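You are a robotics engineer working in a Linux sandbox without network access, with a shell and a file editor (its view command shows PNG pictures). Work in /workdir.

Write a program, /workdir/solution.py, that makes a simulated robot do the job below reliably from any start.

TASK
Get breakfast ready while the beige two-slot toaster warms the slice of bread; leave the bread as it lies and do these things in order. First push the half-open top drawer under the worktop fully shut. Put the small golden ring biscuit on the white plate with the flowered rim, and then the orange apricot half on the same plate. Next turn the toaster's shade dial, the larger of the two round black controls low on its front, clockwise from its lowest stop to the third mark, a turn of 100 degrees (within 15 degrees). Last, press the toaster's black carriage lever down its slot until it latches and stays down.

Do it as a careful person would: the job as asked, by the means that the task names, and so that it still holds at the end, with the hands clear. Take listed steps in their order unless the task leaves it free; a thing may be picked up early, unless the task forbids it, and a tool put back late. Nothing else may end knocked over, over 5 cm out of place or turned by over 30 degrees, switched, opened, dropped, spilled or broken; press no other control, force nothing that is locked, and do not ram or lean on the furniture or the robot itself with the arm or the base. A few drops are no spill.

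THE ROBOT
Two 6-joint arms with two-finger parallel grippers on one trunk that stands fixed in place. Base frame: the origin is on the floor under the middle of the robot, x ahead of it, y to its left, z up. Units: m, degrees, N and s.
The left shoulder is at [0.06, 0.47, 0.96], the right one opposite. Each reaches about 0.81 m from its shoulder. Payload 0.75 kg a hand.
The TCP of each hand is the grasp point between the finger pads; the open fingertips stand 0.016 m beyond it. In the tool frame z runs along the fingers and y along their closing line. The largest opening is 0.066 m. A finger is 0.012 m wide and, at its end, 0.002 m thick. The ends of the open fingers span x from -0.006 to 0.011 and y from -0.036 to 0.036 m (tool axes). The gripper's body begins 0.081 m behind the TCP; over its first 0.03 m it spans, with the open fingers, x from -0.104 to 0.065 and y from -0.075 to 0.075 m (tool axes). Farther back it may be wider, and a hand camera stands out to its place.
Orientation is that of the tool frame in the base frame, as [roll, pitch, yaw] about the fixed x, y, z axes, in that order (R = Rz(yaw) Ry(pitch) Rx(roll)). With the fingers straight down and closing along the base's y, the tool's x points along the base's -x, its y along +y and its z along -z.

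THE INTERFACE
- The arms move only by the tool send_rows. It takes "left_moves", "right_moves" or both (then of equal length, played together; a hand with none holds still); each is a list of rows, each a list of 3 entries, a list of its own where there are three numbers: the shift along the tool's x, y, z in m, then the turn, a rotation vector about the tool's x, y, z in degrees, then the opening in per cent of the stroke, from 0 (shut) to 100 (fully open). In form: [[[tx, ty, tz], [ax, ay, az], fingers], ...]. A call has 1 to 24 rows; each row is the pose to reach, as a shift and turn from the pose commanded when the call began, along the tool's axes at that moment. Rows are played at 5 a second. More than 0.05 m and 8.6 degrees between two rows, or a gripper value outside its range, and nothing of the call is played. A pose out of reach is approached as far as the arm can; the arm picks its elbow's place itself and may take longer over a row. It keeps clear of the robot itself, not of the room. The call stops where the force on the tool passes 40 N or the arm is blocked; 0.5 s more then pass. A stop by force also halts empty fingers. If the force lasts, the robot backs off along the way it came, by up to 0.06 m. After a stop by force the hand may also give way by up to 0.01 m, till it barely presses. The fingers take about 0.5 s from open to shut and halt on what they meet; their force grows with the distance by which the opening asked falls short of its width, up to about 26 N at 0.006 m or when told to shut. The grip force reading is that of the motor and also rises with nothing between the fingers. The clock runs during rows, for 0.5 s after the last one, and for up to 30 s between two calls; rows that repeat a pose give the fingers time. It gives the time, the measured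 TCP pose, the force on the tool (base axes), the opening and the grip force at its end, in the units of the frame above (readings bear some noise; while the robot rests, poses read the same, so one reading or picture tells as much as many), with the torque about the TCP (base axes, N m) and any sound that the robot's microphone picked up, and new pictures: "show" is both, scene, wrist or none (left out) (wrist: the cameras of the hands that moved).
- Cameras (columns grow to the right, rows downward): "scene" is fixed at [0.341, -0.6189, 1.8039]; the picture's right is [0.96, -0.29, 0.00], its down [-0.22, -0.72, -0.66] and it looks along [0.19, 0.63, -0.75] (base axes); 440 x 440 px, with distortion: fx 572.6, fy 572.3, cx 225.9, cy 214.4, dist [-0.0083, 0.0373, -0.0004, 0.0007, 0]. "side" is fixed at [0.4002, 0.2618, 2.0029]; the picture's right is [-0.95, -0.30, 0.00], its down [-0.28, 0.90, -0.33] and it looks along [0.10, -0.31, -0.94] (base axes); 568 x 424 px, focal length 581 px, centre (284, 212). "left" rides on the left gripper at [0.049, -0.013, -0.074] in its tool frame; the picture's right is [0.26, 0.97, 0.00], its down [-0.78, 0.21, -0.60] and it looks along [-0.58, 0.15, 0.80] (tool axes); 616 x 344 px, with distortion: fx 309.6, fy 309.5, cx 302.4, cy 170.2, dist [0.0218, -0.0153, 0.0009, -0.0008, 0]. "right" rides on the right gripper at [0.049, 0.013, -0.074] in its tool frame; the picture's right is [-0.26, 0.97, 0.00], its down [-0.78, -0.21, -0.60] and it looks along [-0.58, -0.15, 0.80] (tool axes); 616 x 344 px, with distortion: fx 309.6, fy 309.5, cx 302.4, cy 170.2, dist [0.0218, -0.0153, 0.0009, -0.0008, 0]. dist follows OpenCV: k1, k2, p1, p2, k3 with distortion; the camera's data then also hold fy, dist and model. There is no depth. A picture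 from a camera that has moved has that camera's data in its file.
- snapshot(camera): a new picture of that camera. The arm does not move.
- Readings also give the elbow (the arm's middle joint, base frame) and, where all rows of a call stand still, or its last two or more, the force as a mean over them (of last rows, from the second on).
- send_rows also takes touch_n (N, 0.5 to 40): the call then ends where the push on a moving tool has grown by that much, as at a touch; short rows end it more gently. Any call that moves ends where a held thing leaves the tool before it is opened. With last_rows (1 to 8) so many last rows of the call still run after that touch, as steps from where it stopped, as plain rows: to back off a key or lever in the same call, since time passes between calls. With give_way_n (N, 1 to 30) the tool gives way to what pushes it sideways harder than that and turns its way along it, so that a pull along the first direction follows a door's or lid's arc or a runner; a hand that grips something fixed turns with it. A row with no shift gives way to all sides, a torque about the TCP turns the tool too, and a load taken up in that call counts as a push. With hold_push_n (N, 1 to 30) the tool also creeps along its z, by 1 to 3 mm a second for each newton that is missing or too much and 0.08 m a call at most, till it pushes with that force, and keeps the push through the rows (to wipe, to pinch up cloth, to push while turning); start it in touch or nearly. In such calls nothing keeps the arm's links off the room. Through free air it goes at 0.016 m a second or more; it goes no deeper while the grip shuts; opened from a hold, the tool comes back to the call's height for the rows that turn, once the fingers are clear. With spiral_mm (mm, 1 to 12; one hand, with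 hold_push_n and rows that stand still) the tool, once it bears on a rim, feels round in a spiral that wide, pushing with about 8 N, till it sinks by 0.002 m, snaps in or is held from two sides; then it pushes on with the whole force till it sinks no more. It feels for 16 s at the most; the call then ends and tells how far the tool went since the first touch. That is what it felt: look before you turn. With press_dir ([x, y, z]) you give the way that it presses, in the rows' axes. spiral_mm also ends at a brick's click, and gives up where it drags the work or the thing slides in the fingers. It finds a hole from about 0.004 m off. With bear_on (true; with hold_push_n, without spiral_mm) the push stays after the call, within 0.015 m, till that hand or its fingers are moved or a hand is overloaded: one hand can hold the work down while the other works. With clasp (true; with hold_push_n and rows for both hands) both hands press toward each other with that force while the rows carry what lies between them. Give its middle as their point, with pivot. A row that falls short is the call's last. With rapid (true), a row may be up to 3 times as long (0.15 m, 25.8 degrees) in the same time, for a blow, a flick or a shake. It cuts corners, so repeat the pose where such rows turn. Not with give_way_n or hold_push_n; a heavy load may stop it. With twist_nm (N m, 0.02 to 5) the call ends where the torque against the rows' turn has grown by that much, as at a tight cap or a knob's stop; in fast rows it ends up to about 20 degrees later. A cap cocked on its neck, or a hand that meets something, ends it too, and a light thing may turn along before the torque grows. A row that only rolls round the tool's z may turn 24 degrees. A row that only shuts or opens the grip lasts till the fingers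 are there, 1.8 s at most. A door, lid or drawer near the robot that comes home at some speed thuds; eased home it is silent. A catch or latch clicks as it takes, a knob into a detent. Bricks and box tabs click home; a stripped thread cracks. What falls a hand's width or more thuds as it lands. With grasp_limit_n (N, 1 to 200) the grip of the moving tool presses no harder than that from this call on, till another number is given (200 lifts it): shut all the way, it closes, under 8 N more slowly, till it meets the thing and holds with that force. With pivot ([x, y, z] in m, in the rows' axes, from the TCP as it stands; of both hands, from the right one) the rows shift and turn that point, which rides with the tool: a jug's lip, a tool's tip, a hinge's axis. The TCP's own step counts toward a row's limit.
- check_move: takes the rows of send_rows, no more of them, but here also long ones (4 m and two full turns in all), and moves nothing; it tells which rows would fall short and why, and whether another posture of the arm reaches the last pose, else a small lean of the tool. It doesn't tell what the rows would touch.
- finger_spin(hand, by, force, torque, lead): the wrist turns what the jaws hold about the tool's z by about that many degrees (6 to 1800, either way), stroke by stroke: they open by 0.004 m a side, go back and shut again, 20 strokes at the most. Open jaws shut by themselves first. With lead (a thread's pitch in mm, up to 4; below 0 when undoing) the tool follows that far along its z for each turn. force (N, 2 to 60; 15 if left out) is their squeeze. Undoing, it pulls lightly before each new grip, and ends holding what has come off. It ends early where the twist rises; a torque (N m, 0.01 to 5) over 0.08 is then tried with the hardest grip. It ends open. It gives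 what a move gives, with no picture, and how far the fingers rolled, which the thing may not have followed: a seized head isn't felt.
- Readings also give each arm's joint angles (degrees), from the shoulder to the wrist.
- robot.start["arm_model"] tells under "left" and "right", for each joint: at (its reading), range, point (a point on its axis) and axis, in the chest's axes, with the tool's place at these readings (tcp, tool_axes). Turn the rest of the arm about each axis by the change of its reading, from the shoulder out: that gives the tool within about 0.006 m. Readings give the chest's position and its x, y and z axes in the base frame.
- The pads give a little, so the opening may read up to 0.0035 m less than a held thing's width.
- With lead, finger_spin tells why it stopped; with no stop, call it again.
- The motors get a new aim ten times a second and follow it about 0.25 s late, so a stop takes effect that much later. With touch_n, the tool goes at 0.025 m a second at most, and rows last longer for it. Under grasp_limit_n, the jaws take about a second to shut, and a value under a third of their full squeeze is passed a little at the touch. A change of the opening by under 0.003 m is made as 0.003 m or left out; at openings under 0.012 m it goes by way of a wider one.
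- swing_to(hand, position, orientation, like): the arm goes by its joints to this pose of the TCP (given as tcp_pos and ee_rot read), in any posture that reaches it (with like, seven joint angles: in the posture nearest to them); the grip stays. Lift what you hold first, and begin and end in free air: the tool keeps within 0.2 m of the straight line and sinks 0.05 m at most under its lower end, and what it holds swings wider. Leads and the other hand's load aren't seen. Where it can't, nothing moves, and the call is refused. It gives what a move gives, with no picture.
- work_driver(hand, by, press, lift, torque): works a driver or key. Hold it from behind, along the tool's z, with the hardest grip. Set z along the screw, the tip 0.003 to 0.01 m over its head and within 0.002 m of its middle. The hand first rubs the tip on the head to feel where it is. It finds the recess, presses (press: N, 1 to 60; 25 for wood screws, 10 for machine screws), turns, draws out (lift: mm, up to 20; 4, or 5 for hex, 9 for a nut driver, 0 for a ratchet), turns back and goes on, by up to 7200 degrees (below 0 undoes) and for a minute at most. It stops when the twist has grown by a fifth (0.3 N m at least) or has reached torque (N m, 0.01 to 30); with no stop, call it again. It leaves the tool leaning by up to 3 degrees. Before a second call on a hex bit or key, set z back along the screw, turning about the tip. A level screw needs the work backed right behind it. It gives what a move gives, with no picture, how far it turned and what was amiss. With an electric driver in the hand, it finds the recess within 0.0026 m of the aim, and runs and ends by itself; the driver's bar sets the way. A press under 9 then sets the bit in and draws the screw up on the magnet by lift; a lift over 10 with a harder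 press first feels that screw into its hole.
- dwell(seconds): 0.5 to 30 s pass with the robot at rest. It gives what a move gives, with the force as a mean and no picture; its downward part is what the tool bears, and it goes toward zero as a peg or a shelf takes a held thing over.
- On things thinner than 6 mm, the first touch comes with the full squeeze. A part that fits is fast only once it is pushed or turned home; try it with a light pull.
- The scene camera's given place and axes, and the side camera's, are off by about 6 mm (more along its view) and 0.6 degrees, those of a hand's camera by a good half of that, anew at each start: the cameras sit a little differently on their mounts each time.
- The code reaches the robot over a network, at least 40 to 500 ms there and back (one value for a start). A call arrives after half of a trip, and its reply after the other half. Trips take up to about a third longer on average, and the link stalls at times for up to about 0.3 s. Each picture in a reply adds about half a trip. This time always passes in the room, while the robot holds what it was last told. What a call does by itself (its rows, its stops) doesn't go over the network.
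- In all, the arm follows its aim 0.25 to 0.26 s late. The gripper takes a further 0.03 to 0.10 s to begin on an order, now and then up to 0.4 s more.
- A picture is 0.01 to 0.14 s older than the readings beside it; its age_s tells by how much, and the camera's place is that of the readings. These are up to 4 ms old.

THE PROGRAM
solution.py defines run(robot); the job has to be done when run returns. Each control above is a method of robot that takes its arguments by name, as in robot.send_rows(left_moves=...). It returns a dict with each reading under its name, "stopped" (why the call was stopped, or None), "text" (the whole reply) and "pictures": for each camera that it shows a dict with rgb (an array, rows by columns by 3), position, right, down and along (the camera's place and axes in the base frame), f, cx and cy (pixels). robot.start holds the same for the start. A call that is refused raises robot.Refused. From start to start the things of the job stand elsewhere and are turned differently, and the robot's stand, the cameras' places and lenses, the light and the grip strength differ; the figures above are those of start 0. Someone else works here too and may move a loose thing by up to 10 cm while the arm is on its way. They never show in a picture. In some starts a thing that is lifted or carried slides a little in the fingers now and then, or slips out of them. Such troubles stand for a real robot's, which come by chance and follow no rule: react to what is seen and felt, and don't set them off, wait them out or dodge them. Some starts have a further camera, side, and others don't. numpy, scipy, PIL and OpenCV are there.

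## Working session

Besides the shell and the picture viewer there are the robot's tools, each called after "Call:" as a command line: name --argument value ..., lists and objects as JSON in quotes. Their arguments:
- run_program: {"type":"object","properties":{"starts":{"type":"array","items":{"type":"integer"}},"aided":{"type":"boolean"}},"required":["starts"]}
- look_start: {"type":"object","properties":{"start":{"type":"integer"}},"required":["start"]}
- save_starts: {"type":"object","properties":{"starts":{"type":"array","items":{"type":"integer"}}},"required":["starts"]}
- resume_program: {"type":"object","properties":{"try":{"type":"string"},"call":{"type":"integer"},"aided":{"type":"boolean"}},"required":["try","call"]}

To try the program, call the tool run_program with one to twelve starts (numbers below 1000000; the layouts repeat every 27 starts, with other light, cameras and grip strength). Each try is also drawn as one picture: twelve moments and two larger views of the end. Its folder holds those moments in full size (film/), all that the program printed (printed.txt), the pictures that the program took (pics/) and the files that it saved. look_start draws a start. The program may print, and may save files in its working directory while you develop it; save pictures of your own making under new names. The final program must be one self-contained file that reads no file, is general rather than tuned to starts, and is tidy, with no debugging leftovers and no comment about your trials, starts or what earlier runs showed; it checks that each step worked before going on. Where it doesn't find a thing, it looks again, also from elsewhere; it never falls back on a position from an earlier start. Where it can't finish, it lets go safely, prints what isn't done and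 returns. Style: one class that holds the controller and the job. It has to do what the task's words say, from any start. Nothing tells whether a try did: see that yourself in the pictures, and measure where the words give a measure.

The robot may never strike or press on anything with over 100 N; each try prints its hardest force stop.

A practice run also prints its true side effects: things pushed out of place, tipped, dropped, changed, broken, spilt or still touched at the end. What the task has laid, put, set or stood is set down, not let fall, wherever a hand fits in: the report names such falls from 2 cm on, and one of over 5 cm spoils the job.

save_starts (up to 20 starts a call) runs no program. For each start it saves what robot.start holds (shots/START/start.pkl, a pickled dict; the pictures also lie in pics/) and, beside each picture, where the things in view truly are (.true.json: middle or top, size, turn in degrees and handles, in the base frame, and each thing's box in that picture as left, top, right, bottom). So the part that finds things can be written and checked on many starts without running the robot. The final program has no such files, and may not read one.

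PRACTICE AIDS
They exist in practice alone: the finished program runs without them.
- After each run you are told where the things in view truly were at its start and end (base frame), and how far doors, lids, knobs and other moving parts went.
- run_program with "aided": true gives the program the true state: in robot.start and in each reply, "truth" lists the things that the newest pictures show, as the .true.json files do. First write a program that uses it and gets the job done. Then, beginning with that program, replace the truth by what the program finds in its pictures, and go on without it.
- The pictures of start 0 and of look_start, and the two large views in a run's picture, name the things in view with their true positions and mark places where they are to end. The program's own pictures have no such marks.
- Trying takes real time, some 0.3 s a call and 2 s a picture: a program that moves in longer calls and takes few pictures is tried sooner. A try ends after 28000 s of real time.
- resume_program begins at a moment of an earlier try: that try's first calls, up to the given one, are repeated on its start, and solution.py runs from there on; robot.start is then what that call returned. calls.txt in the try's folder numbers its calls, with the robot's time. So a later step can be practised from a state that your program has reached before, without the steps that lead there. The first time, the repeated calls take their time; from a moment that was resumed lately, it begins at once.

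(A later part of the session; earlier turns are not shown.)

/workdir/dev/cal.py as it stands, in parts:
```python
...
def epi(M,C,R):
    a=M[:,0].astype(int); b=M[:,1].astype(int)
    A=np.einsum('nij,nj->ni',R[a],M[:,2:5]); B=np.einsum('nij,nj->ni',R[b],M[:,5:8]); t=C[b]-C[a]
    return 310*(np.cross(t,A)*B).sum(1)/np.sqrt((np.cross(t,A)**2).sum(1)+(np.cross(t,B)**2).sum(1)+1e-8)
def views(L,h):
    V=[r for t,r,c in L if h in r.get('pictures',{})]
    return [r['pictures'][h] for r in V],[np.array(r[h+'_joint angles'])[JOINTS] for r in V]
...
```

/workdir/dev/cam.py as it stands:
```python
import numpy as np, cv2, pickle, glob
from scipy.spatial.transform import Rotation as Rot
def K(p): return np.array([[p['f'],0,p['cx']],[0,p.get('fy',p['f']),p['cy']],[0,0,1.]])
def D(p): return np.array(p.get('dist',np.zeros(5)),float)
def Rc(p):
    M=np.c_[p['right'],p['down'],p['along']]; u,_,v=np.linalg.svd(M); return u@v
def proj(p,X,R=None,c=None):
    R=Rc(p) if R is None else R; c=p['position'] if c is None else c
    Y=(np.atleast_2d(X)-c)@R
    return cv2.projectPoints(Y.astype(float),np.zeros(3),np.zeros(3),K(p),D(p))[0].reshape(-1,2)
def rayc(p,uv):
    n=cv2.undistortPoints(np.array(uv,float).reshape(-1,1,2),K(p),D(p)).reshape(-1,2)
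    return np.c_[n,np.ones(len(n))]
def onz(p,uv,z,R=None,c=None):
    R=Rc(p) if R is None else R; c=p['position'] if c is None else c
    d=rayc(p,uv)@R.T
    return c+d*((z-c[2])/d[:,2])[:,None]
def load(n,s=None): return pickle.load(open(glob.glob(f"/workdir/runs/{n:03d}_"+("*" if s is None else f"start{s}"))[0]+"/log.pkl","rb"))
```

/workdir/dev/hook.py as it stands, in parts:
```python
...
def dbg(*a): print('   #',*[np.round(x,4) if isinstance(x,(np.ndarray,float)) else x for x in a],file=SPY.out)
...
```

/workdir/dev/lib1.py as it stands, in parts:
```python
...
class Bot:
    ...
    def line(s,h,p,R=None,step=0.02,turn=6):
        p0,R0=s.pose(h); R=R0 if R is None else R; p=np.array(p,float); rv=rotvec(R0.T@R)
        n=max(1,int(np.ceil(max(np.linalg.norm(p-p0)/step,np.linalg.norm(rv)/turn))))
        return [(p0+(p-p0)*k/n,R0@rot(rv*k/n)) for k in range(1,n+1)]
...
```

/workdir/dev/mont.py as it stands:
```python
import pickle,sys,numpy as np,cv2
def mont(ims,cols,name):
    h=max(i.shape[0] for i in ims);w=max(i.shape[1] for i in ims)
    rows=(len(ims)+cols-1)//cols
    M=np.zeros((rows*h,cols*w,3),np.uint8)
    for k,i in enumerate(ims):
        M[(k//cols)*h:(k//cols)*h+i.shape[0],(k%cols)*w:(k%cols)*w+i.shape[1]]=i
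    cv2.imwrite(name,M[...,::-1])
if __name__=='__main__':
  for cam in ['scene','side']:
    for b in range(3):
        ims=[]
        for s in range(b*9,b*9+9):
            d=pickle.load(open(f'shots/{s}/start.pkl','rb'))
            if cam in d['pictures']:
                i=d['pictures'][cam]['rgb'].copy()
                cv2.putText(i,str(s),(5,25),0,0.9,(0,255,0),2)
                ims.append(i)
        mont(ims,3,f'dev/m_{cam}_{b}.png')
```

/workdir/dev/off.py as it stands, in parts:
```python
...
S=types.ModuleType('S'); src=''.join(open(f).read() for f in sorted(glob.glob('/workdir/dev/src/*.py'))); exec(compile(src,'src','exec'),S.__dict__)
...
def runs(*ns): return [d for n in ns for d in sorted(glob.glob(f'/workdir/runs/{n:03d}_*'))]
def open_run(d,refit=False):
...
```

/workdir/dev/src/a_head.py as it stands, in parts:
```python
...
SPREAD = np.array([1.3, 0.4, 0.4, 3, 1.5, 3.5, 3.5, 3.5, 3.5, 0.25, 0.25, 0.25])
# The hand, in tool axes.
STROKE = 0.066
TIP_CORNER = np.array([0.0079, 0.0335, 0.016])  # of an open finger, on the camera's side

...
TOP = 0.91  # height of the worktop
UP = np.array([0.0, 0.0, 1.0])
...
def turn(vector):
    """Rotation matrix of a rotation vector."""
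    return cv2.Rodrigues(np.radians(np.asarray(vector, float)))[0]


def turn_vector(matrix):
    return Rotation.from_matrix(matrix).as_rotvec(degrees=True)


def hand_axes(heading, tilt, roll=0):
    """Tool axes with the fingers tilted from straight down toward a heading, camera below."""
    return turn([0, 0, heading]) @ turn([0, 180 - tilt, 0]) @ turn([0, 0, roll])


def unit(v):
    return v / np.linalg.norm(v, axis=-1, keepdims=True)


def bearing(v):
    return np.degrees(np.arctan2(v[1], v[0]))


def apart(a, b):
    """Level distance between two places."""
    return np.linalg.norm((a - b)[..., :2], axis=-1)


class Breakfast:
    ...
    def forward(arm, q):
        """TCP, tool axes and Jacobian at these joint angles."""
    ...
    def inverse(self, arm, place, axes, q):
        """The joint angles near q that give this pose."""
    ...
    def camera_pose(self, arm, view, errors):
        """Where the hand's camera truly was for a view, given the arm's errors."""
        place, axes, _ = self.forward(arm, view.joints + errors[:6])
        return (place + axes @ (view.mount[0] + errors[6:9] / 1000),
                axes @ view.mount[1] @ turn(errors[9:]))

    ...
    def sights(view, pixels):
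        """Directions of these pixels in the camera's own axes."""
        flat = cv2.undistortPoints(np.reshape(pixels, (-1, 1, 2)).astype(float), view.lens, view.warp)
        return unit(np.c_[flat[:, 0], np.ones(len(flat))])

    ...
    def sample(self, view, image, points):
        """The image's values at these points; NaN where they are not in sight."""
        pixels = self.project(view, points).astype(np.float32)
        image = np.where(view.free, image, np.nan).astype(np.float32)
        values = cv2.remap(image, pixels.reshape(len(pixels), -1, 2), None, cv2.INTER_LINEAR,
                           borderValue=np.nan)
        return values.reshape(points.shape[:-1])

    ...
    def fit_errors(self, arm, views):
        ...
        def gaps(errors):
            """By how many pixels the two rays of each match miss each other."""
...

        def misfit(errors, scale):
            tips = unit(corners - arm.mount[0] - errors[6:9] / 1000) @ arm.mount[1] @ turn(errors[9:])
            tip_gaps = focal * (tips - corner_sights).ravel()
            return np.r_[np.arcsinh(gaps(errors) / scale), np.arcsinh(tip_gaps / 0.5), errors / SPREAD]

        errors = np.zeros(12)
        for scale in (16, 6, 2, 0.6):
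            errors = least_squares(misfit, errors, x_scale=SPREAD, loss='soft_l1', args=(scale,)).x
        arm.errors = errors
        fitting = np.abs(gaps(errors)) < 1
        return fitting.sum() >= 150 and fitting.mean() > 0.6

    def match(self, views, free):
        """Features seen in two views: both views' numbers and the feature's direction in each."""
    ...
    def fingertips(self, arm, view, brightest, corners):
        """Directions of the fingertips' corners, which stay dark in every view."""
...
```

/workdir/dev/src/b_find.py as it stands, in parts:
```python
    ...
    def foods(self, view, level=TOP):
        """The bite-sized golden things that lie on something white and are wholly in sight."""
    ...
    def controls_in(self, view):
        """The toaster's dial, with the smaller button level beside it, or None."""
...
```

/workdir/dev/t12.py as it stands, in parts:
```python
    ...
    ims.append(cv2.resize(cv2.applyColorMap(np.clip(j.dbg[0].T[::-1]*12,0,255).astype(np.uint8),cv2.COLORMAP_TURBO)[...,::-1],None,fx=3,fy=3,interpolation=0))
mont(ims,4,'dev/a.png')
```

```bash
cd /workdir; python3 - <<'EOF'
p='/workdir/dev/src/a_head.py'; s=open(p).read()
old=s[s.index("        def misfit(errors, scale):"):s.index("        arm.errors = errors")]
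new='''        def misfit(errors, scale):
            tips = unit(corners - arm.mount[0] - errors[6:9] / 1000) @ arm.mount[1] @ turn(errors[9:])
            gap = gaps(errors) / scale
            return np.r_[weights * gap / (1 + gap ** 2) ** 0.35,
                         focal * (tips - corner_sights).ravel() / 0.3, errors / SPREAD]

        _, pair, counts = np.unique(first * len(views) + second, return_inverse=True, return_counts=True)
        weights, errors = np.minimum(1, np.sqrt(N0 / counts[pair])), np.zeros(12)
        for scale in (16, 6, 2, 0.6):
            errors = least_squares(misfit, errors, x_scale=SPREAD, args=(scale,)).x
'''
s=s.replace(old,new).replace("STROKE = 0.066","STROKE = 0.066\nN0=12")
open(p,'w').write(s)
EOF
cat >> dev/src/b_find.py <<'EOF'

    def level_near(self, views, place):
        """The worktop's height round a place: where its specks coincide in two views. May be None."""
        shifts = np.arange(-0.1, 0.1, 0.001)
        grid = np.r_[place[:2], TOP] + np.stack(np.meshgrid(shifts, shifts, [0]), axis=-1)[:, :, 0]
        specks = []
        for view in views:
            detail = view.red / cv2.GaussianBlur(view.red, (0, 0), 4) - 1
            bare = (view.yellow < 0.35) & (view.red > 0.35) & (np.abs(detail) < 0.25)
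            specks.append(np.where(cv2.erode(bare.astype(np.uint8), np.ones((13, 13))), np.clip(detail, -0.06, 0.06), np.nan))
        heights, scores = np.arange(-0.015, 0.0151, 0.0005), []
        for height in heights:
            a, b = (self.sample(view, image, grid + height * UP) for view, image in zip(views, specks))
            both = np.isfinite(a + b)
            scores.append(np.corrcoef(a[both], b[both])[0, 1] if both.sum() > 2000 else 0)
        self.dbg=np.array(scores)
        return TOP + heights[np.argmax(scores)]
EOF
cat > dev/t14.py <<'EOF'
from off import *
from scipy.optimize import least_squares
import cal
def truefit(j,a,vs,T):
    f,s,A,B=j.match(vs,a.free); M=np.c_[f,s,A,B]; O=[]
    _,pair,cn=np.unique(f*99+s,return_inverse=True,return_counts=True); w=np.minimum(1,np.sqrt(12/cn[pair]))
    dial=np.array(T['toaster browning dial']['centre'])
    for k,v in enumerate(vs):
        c=j.controls_in(v)
        if c: O+=[(k,*j.sights(v,c.dial.pixel)[0],*dial,1),(k,*j.sights(v,c.button.pixel)[0],*(dial+[.003,.06,0]),1)]
        for fd in j.foods(v):
            for n in('ring biscuit','apricot half'):
                if S.apart(fd.place,np.array(T[n]['centre']))<.04: O.append((k,*(S.unit(fd.place-v.place)@v.axes),*T[n]['centre'],.5 if n[0]=='r' else .3))
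    O=np.array(O); corners=S.TIP_CORNER*[[1,-1,1],[1,1,1]]; cs=j.fingertips(a,vs[0],np.max([v.raw.max(2) for v in vs],0),corners)
    def res(e):
        C,R=map(np.array,zip(*[j.camera_pose(a,v,e) for v in vs])); g=cal.epi(M,C,R)/.6; k=O[:,0].astype(int)
        an=((np.einsum('nji,nj->ni',R[k],S.unit(O[:,4:7]-C[k]))-O[:,1:4])*310*O[:,7:8]).ravel()/.5
        tips=S.unit(corners-a.mount[0]-e[6:9]/1000)@a.mount[1]@S.turn(e[9:])
        return np.r_[w*g/(1+g*g)**.35,an/(1+an*an/9)**.25,310*(tips-cs).ravel()/.3,e/S.SPREAD]
    return least_squares(res,a.errors,x_scale=S.SPREAD).x
def err(j,a,et,p,R,true):
    q=j.inverse(a,p,R,np.array([S.bearing(p-a.shoulder),50,40,0,40,0.])); pt=j.forward(a,q-a.errors[:6]+et[:6])[0]
    return ((pt-true)@S.turn([0,0,S.bearing(p-a.shoulder)])*1e3).round(1)
if __name__=='__main__':
  for d in runs(*map(int,sys.argv[1:])):
    j,V,T,L=open_run(d,True); print(d[-7:])
    L[-1][3][1].update({a.name:(a.errors,a.aim) for a in j.arms}); pickle.dump(L,open(d+'/log.pkl','wb'))
    for a,n in((j.right,'apricot half'),(j.left,'ring biscuit')):
        vs=V[a.name]; et=truefit(j,a,vs,T); c=np.array(T[n]['centre']); print(' ',et.round(1),(a.errors-et).round(1)[1:])
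        lv=j.level_near(vs[10:12],c); s1=j.dbg.max(); lv2=j.level_near(vs[9:11],c); s2=j.dbg.max()
        R=S.hand_axes(S.bearing(c-a.shoulder),45)
        print('    level',round((lv-.91)*1e3,1),s1.round(2),round((lv2-.91)*1e3,1),s2.round(2),[err(j,a,et,f.place,R,c*[1,1,0]+[0,0,.917]) for v in vs[10:12] for f in j.foods(v,lv) if S.apart(f.place,c)<.05])
EOF
python3 dev/t14.py 9 10
```

```text
start13
  [ 1.6  0.1 -0.  -4.   0.   2.7  0.2  1.6 -3.2 -0.3 -0.2  0.2] [-0.1  0.1 -0.1 -0.3 -0.1 -0.1 -0.1 -0.1  0.1  0.   0.1]
    level 3.0 0.21 2.0 0.38 [array([-1. , -0.4,  1.3])]
  [-0.2  0.1 -0.3  0.4  0.  -5.1  1.5  1.   0.2  0.1 -0.   0.2] [ 0.1  0.1 -0.  -0.1  0.  -0.1 -0.  -0.   0.   0.   0. ]
    level 0.5 0.76 0.0 0.64 [array([-3.2, -0.2,  1.7]), array([-6. , -0. ,  1.7])]
start10
  [ 0.3 -0.1  0.1 -0.2 -0.7  2.2  1.9  2.7 -0.4  0.   0.1  0.1] [-0.  -0.3 -0.1 -0.1 -0.2 -0.2 -0.1  0.3  0.   0.1  0. ]
    level 2.5 0.65 2.5 0.71 [array([ 1.7, -0.6, -0.1]), array([ 3.5, -0.4, -0.1])]
  [ 1.4  0.  -0.  -3.6 -0.8 -3.6  0.4  0.3 -9.   0.1  0.2 -0.2] [ 0.2  0.  -0.  -0.2 -0.  -0.1 -0.  -0.   0.   0.   0. ]
    level -1.0 0.82 -3.0 0.32 [array([-1.9, -0.1,  0.5]), array([-3.7, -0.2,  0.5])]
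start11
  [ 0.8  0.6 -0.6 -1.7 -0.8  0.1  2.1  1.8 -3.8 -0.4 -0.1 -0.2] [-0.4  0.3 -0.1 -0.7 -0.2 -0.5 -0.2  0.1  0.2  0.   0. ]
    level 2.0 0.54 2.0 0.62 [array([ 4. ,  1.3, -2.3]), array([ 6.4,  1.1, -2.3])]
  [ 0.7  0.1 -0.2 -1.8 -0.2  0.5 -1.8  3.1 -1.7  0.2  0.3 -0. ] [ 0.2  0.  -0.  -0.2 -0.  -0.  -0.  -0.   0.   0.   0. ]
    level -0.5 0.73 -2.5 0.63 [array([-5.1,  0.1,  2.1])]
start14
  [ 0.6  0.3 -0.6 -1.  -0.5 -0.7 -2.4  0.5  2.  -0.   0.1 -0.1] [ 0.1  0.3 -0.2 -0.9 -0.3 -0.5  0.   0.2  0.2 -0.1 -0. ]
    level 0.0 0.66 -7.0 0.39 [array([-2.5, -0.7,  1.5]), array([-3.2, -0.7,  1.5])]
  [-0.9  0.  -0.3  1.8  1.9  1.2 -4.1  0.4 -1.8  0.1  0.1 -0.2] [-0.1  0.5  0.  -0.2  0.2 -0.1 -0.1 -0.1  0.1  0.   0. ]
    level 1.0 0.45 0.0 0.5 []
start17
  [-0.8 -0.  -0.2  2.4  0.1  3.2  3.4  2.3 -1.5 -0.2 -0.4  0.1] [-0.1  0.4 -0.1 -0.8 -0.1 -0.3 -0.3 -0.1  0.2  0.1  0. ]
    level -0.5 0.44 -2.0 0.56 [array([-0.5, -0.1, -0.6]), array([ 1.3,  0.3, -0.6])]
  [-0.4  0.2 -0.5  0.8  1.  -0.1 -2.9  4.4  4.2  0.4 -0.2 -0.1] [ 0.2  0.4 -0.  -0.2  0.2 -0.3 -0.1 -0.1  0.2  0.1  0. ]
    level -6.0 0.76 -10.0 0.74 [array([-2.8,  1.9, -1.5])]
start20
  [ 0.6 -0.1 -0.1 -1.4  0.1  0.2 -1.   0.2  1.2  0.2  0.1 -0.2] [-0.3 -0.1 -0.1 -0.  -0.   0.4 -0.1 -0.2 -0.2  0.1  0. ]
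    level 4.5 0.5 7.0 0.53 [array([-0.7, -0.7, -0.1]), array([-0.2, -0.8, -0.1])]
  [ 1.4 -0.1 -0.2 -3.8  0.8  0.2  1.7 -1.9 -0.4 -0.   0.  -0.1] [-0.1  0.4 -0.  -0.2  0.2  0.1 -0.  -0.2  0.   0.   0. ]
    level -4.0 0.82 0.5 0.7 [array([-0.6,  0.1, -2.3]), array([-2.8, -0.3, -2.4])]
_start8
  [-1.5  0.  -0.1  3.4  1.2 -3.5  1.7 -2.8 -1.6  0.4  0.   0.2] [-0.1 -0.1  0.   0.2  0.   0.3  0.1 -0.2 -0.1  0.   0. ]
    level 2.0 0.58 1.5 0.56 [array([-0. ,  1. ,  0.5])]
  [ 0.7 -0.2  0.  -2.   1.2  0.9 -1.4  2.8  1.  -0.1 -0.1 -0.4] [ 0.1 -0.1  0.   0.2  0.1  0.1 -0.1 -0.2 -0.   0.   0. ]
    level -0.5 0.76 2.0 0.48 [array([-6.2, -0.5,  0.9])]
```

```bash
cd /workdir; cat > dev/t15.py <<'EOF'
from off import *
from scipy.optimize import least_squares
import cal
def gather(j,a,vs,T):
    f,s,A,B=j.match(vs,a.free); M=np.c_[f,s,A,B]; O=[]
    _,pair,cn=np.unique(f*99+s,return_inverse=True,return_counts=True); w=np.minimum(1,np.sqrt(12/cn[pair]))
    dial=np.array(T['toaster browning dial']['centre'])
    for k,v in enumerate(vs):
        c=j.controls_in(v)
        if c: O+=[(k,*j.sights(v,c.dial.pixel)[0],*dial,1),(k,*j.sights(v,c.button.pixel)[0],*(dial+[.003,.06,0]),1)]
        for fd in j.foods(v):
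            for n in('ring biscuit','apricot half'):
                if S.apart(fd.place,np.array(T[n]['centre']))<.04: O.append((k,*(S.unit(fd.place-v.place)@v.axes),*T[n]['centre'],.3 if n[0]=='r' else .2))
    corners=S.TIP_CORNER*[[1,-1,1],[1,1,1]]; cs=j.fingertips(a,vs[0],np.max([v.raw.max(2) for v in vs],0),corners)
    return M,w,np.array(O),corners,cs
def grav(j,a,q):
    p,R,J=j.forward(a,q); g=np.zeros(6)
    r=np.array([0,0,-.12])  # hand mass centre
    Jc=J[:3]+np.cross(J[3:].T,R@r).T
    g=-Jc[2]*1.0
    Jw=J[:3]+np.cross(J[3:].T,R@[0,0,-.33]).T; g[1:3]+=-Jw[2,1:3]*1.0
    return g
D=[]
for d in runs(9,10):
    j,V,T,L=open_run(d)
    for a in j.arms:
        vs=V[a.name]; M,w,O,corners,cs=gather(j,a,vs,T)
        G=np.array([grav(j,a,v.joints) for v in vs]); Q=np.array([v.joints for v in vs])
        lag=np.array([v.joints-L[v.i][3][1][a.name][1] for v in vs])
        D.append((d[-7:],a,[types.SimpleNamespace(joints=v.joints,mount=v.mount,age=L[v.i][2]['pictures'][a.name]['age_s']) for v in vs],M,w,O,corners,cs,G,lag))
        a.survey=None; a.free=None
pickle.dump(D,open('dev/D.pkl','wb'))
EOF
python3 dev/t15.py
cat > dev/t16.py <<'EOF'
from off import *
from scipy.optimize import least_squares
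import cal
D=pickle.load(open('dev/D.pkl','rb')); B=S.Breakfast
def fit(d,mode,anch=True,nv=99):
    name,a,vs,M,w,O,corners,cs,G,lag=d
    k=(M[:,1]<nv); M=M[k]; w=w[k]
    nx={'none':0,'grav':3,'lag':6,'lens':3,'creep':1}[mode]
    def res(x):
        e=x[:12]; z=x[12:]; C=[];R=[]
        for i,v in enumerate(vs):
            q=v.joints+e[:6]; mp,mR=v.mount
            if mode=='grav': q[[1,2,4]]+=z*G[i,[1,2,4]]*[1,2,10]
            if mode=='lag': q+=z*lag[i]*.3
            if mode=='creep': mp=mp+z[0]*(mp-a.mount[0]); mR=mR@S.turn(z[0]*S.turn_vector(a.mount[1].T@mR))
            p,ax,_=B.forward(a,q); C.append(p+ax@(mp+e[6:9]/1000)); R.append(ax@mR@S.turn(e[9:]))
        C=np.array(C);R=np.array(R); MM=M; Os=O[:,1:4]
        if mode=='lens':
            f=lambda s:S.unit(np.c_[s[:,:2]/s[:,2:]*(1+z[0]*.01)+z[1:]/310,np.ones(len(s))])
            MM=np.c_[M[:,:2],f(M[:,2:5]),f(M[:,5:8])]; Os=f(Os)
        g=cal.epi(MM,C,R)/.6; k=O[:,0].astype(int)
        an=((np.einsum('nji,nj->ni',R[k],S.unit(O[:,4:7]-C[k]))-Os)*310*O[:,7:8]).ravel()/.5*anch
        tips=S.unit(corners-a.mount[0]-e[6:9]/1000)@a.mount[1]@S.turn(e[9:])
        return np.r_[w*g/(1+g*g)**.35,an/(1+an*an/9)**.25,310*(tips-cs).ravel()/.3,e/S.SPREAD,z/2]
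    o=least_squares(res,np.r_[a.errors,np.zeros(nx)],x_scale=np.r_[S.SPREAD,np.ones(nx)])
    return o.x,2*o.cost,np.sqrt(np.diag(np.linalg.inv(o.jac.T@o.jac)))
for d in D:
    print(d[0],d[1].name[0],end=' ')
    for m in('none','grav','lag','lens','creep'):
        x,c,sd=fit(d,m); print(m,round(c),x[12:].round(1),end=' ')
    print()
print(fit(D[1],'none',False,9)[2].round(2),fit(D[0],'none',False,9)[2].round(2),fit(D[1],'grav')[2].round(2))
EOF
python3 dev/t16.py
```

```text
start13 l none 464 [] grav 463 [ 0.  -0.  -0.1] lag 462 [ 0.1 -0.  -0.1  0.3 -0.1  0. ] lens 461 [-0.2  0.4 -0.4] creep 464 [0.1] 
start13 r none 1031 [] grav 1026 [0.1 0.  0.2] lag 1029 [-0.   0.   0.1  0.1  0.2 -0.2] lens 1026 [0.1 1.1 0.5] creep 1031 [-0.] 
start10 l none 453 [] grav 449 [ 0.2  0.1 -0.1] lag 450 [ 0.2 -0.   0.1  0.2  0.2  0.1] lens 451 [-0.1  0.6 -0.4] creep 452 [-0.1] 
start10 r none 1407 [] grav 1390 [0.3 0.2 0.2] lag 1401 [-0.4  0.   0.1  0.1  0.1 -0.9] lens 1401 [0.2 0.9 0.3] creep 1406 [-0.1] 
start11 l none 288 [] grav 286 [ 0.  -0.1 -0.2] lag 284 [ 0.2 -0.   0.1  0.1  0.  -0.2] lens 284 [-0.3  0.7 -0.5] creep 288 [-0.1] 
start11 r none 1855 [] grav 1814 [ 0.6 -0.1  0.3] lag 1834 [-0.4  0.2  0.4 -0.2  0.6 -0.6] lens 1841 [0.4 1.2 0.2] creep 1855 [0.] 
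start14 l none 492 [] grav 483 [-0.2 -0.2 -0.3] lag 485 [ 0.5 -0.1 -0.   0.5  0.   0.2] lens 491 [-0.1  0.2 -0.5] creep 485 [-0.3] 
start14 r none 987 [] grav 962 [ 0.6 -0.5 -0.1] lag 967 [ 0.3 -0.1  0.1  0.8  0.5 -0.1] lens 976 [0.5 0.5 0.7] creep 965 [-0.5] 
start17 l none 560 [] grav 550 [-0.2 -0.7 -0.2] lag 525 [ 1.4 -0.1 -0.1  0.6  0.3  0.9] lens 559 [ 0.  -0.5 -0.7] creep 555 [-0.4] 
start17 r none 3341 [] grav 3332 [ 0.2 -0.1  0.2] lag 3288 [ 0.3  0.   0.1  0.9  0.7 -0.4] lens 3328 [0.2 2.  1.7] creep 3308 [-0.9] 
start20 l none 915 [] grav 901 [ 0.   0.5 -0.4] lag 910 [ 0.3 -0.  -0.1  0.2 -0.2 -0.3] lens 906 [-0.4  0.7 -0.7] creep 912 [-0.2] 
start20 r none 2512 [] grav 2497 [0.3 0.2 0.3] lag 2492 [ 0.1  0.1  0.4  0.5  0.5 -0.3] lens 2496 [0. 2. 1.] creep 2512 [0.] 
_start8 l none 1680 [] grav 1674 [-0.2 -0.  -0.2] lag 1674 [-0.1 -0.1 -0.1 -0.2 -0.2  0. ] lens 1673 [-0.4  0.5 -0.2] creep 1680 [0.] 
_start8 r none 1769 [] grav 1768 [-0.1  0.2  0.1] lag 1765 [-0.1  0.  -0.1  0.1  0.  -0.3] lens 1768 [-0.1  0.4 -0.2] creep 1761 [-0.3] 
[1.3  0.18 0.21 0.04 0.26 0.15 0.2  0.17 0.23 0.1  0.09 0.1 ] [1.3  0.17 0.19 0.03 0.2  0.14 0.15 0.16 0.2  0.06 0.09 0.1 ] [0.02 0.16 0.34 0.03 0.1  0.13 0.16 0.16 0.21 0.07 0.09 0.1  0.1  0.28 0.09]
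```

```bash
cd /workdir; python3 - <<'EOF'
s=open('dev/t16.py').read()
s=s[:s.index("for d in D:\n    print")]+'''
for d in D:
    xa=fit(d,'creep')[0]; print(d[0],d[1].name[0],xa[[1,2,4]].round(1),*[(fit(d,m,False,n)[0]-xa if m=='creep' else fit(d,m,False,n)[0]-xa[:12])[[1,2,4,10]].round(1) for m,n in(('none',9),('creep',9),('creep',99))],fit(d,'creep',False)[2][[1,2,4,10]].round(2))
'''
open('dev/t17.py','w').write(s)
EOF
python3 dev/t17.py
```

```text
start13 l [ 0.1 -0.3  0. ] [ 0.1  0.1 -0.1  0. ] [ 0.1  0.1 -0.1  0. ] [ 0.  0. -0.  0.] [0.13 0.17 0.17 0.08]
start13 r [ 0.1 -0.1  0.1] [-0.2  0.1 -0.3  0.1] [-0.2  0.1 -0.3  0.1] [-0.2 -0.   0.   0.1] [0.14 0.17 0.19 0.09]
start10 l [ 0.1 -0.  -0.8] [ 0.1  0.  -0.1  0. ] [ 0.1  0.  -0.1  0. ] [ 0.1  0.  -0.1 -0. ] [0.1  0.15 0.16 0.08]
start10 r [-0.   0.  -0.6] [-0.1 -0.2 -0.1  0.1] [-0.1 -0.2 -0.1  0.1] [-0.2 -0.1 -0.1  0.1] [0.11 0.13 0.11 0.09]
start11 l [ 0.2 -0.2 -0.2] [ 0.2  0.1 -0.2  0. ] [ 0.2  0.1 -0.2  0. ] [ 0.1  0.1 -0.1  0. ] [0.15 0.2  0.2  0.09]
start11 r [ 0.5 -0.6 -0.8] [-0.4  0.3 -0.7  0.1] [-0.4  0.3 -0.7  0.1] [-0.3  0.1 -0.4  0.1] [0.14 0.14 0.14 0.08]
start14 l [-0.1 -0.1  2. ] [ 0.1  0.3 -0.3 -0. ] [ 0.1  0.2 -0.2  0. ] [ 0.   0.2 -0.1  0. ] [0.11 0.15 0.15 0.08]
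start14 r [ 0.2 -0.4 -0.6] [ 0.2  0.1 -0.8 -0.1] [ 0.   0.3 -0.7 -0. ] [-0.   0.1 -0.4  0. ] [0.2  0.18 0.18 0.09]
start17 l [ 0.3 -0.6  1. ] [ 0.   0.4 -0.2  0.1] [ 0.4  0.4 -0.4  0.2] [ 0.5  0.5 -0.6  0.1] [0.14 0.19 0.19 0.08]
start17 r [ 0.  -0.2  0.2] [-0.1  0.5 -0.9  0. ] [-0.2  0.3 -0.5  0.1] [-0.2  0.1 -0.3  0.1] [0.13 0.17 0.17 0.09]
start20 l [-0.1 -0.2  0.8] [-0.1  0.4 -0.2 -0. ] [ 0.   0.3 -0.2  0. ] [ 0.   0.2 -0.1  0. ] [0.1  0.15 0.15 0.08]
start20 r [-0.1 -0.   0.1] [-0.3 -0.1 -0.   0.1] [-0.3 -0.3  0.1 -0. ] [-0.5 -0.1  0.1  0.1] [0.14 0.13 0.12 0.09]
_start8 l [-0.2  0.   1.3] [ 0.1 -0.   0.1  0.1] [ 0.1 -0.1  0.1  0.1] [0.  0.  0.1 0. ] [0.1  0.15 0.15 0.08]
_start8 r [-0.  -0.1  1.2] [-0.1 -0.1  0.2  0. ] [-0.1  0.   0.1  0. ] [-0.1  0.   0.1  0. ] [0.11 0.14 0.13 0.08]
```

```bash
cd /workdir; cat > dev/t18.py <<'EOF'
from off import *
from t14 import truefit
from mont import mont
ims=[]
for d in runs(9,10)[:4]:
    j,V,T,L=open_run(d); a=j.left; vs=V['left']; a.errors=truefit(j,a,vs,T)
    for v in vs: v.place,v.axes=j.camera_pose(a,v,a.errors)
    xs=np.arange(.54,.61,.001); zs=np.arange(.85,.925,.001); ys=np.arange(.22,.36,.005)
    g=np.stack(np.meshgrid(xs,ys,zs,indexing='ij'),-1); E=[]
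    for v in vs:
        l=np.nanmedian(j.sample(v,np.log(v.red),g),axis=1); e=np.abs(np.gradient(l,axis=1)); E.append(np.sqrt(np.clip(e/.03,0,4)))
    e=np.nanmean(E,0)
    im=cv2.resize(cv2.applyColorMap(np.clip(e.T[::-1]*140,0,255).astype(np.uint8),cv2.COLORMAP_TURBO)[...,::-1],None,fx=6,fy=6,interpolation=0).copy()
    for x in range(0,70,10): cv2.line(im,(x*6+3,0),(x*6+3,450),(255,255,255),1); cv2.putText(im,str(540+x),(x*6+5,12),0,.4,(255,255,255))
    for z in range(0,75,10): cv2.line(im,(0,447-z*6),(420,447-z*6),(255,255,255),1); cv2.putText(im,str(850+z),(2,445-z*6),0,.4,(255,255,255))
    ims.append(im)
mont(ims,4,'dev/a.png')
EOF
python3 dev/t18.py 2>&1 | grep -v Warn | tail -3
```

```text
  l=np.nanmedian(j.sample(v,np.log(v.red),g),axis=1); e=np.abs(np.gradient(l,axis=1)); E.append(np.sqrt(np.clip(e/.03,0,4)))
```

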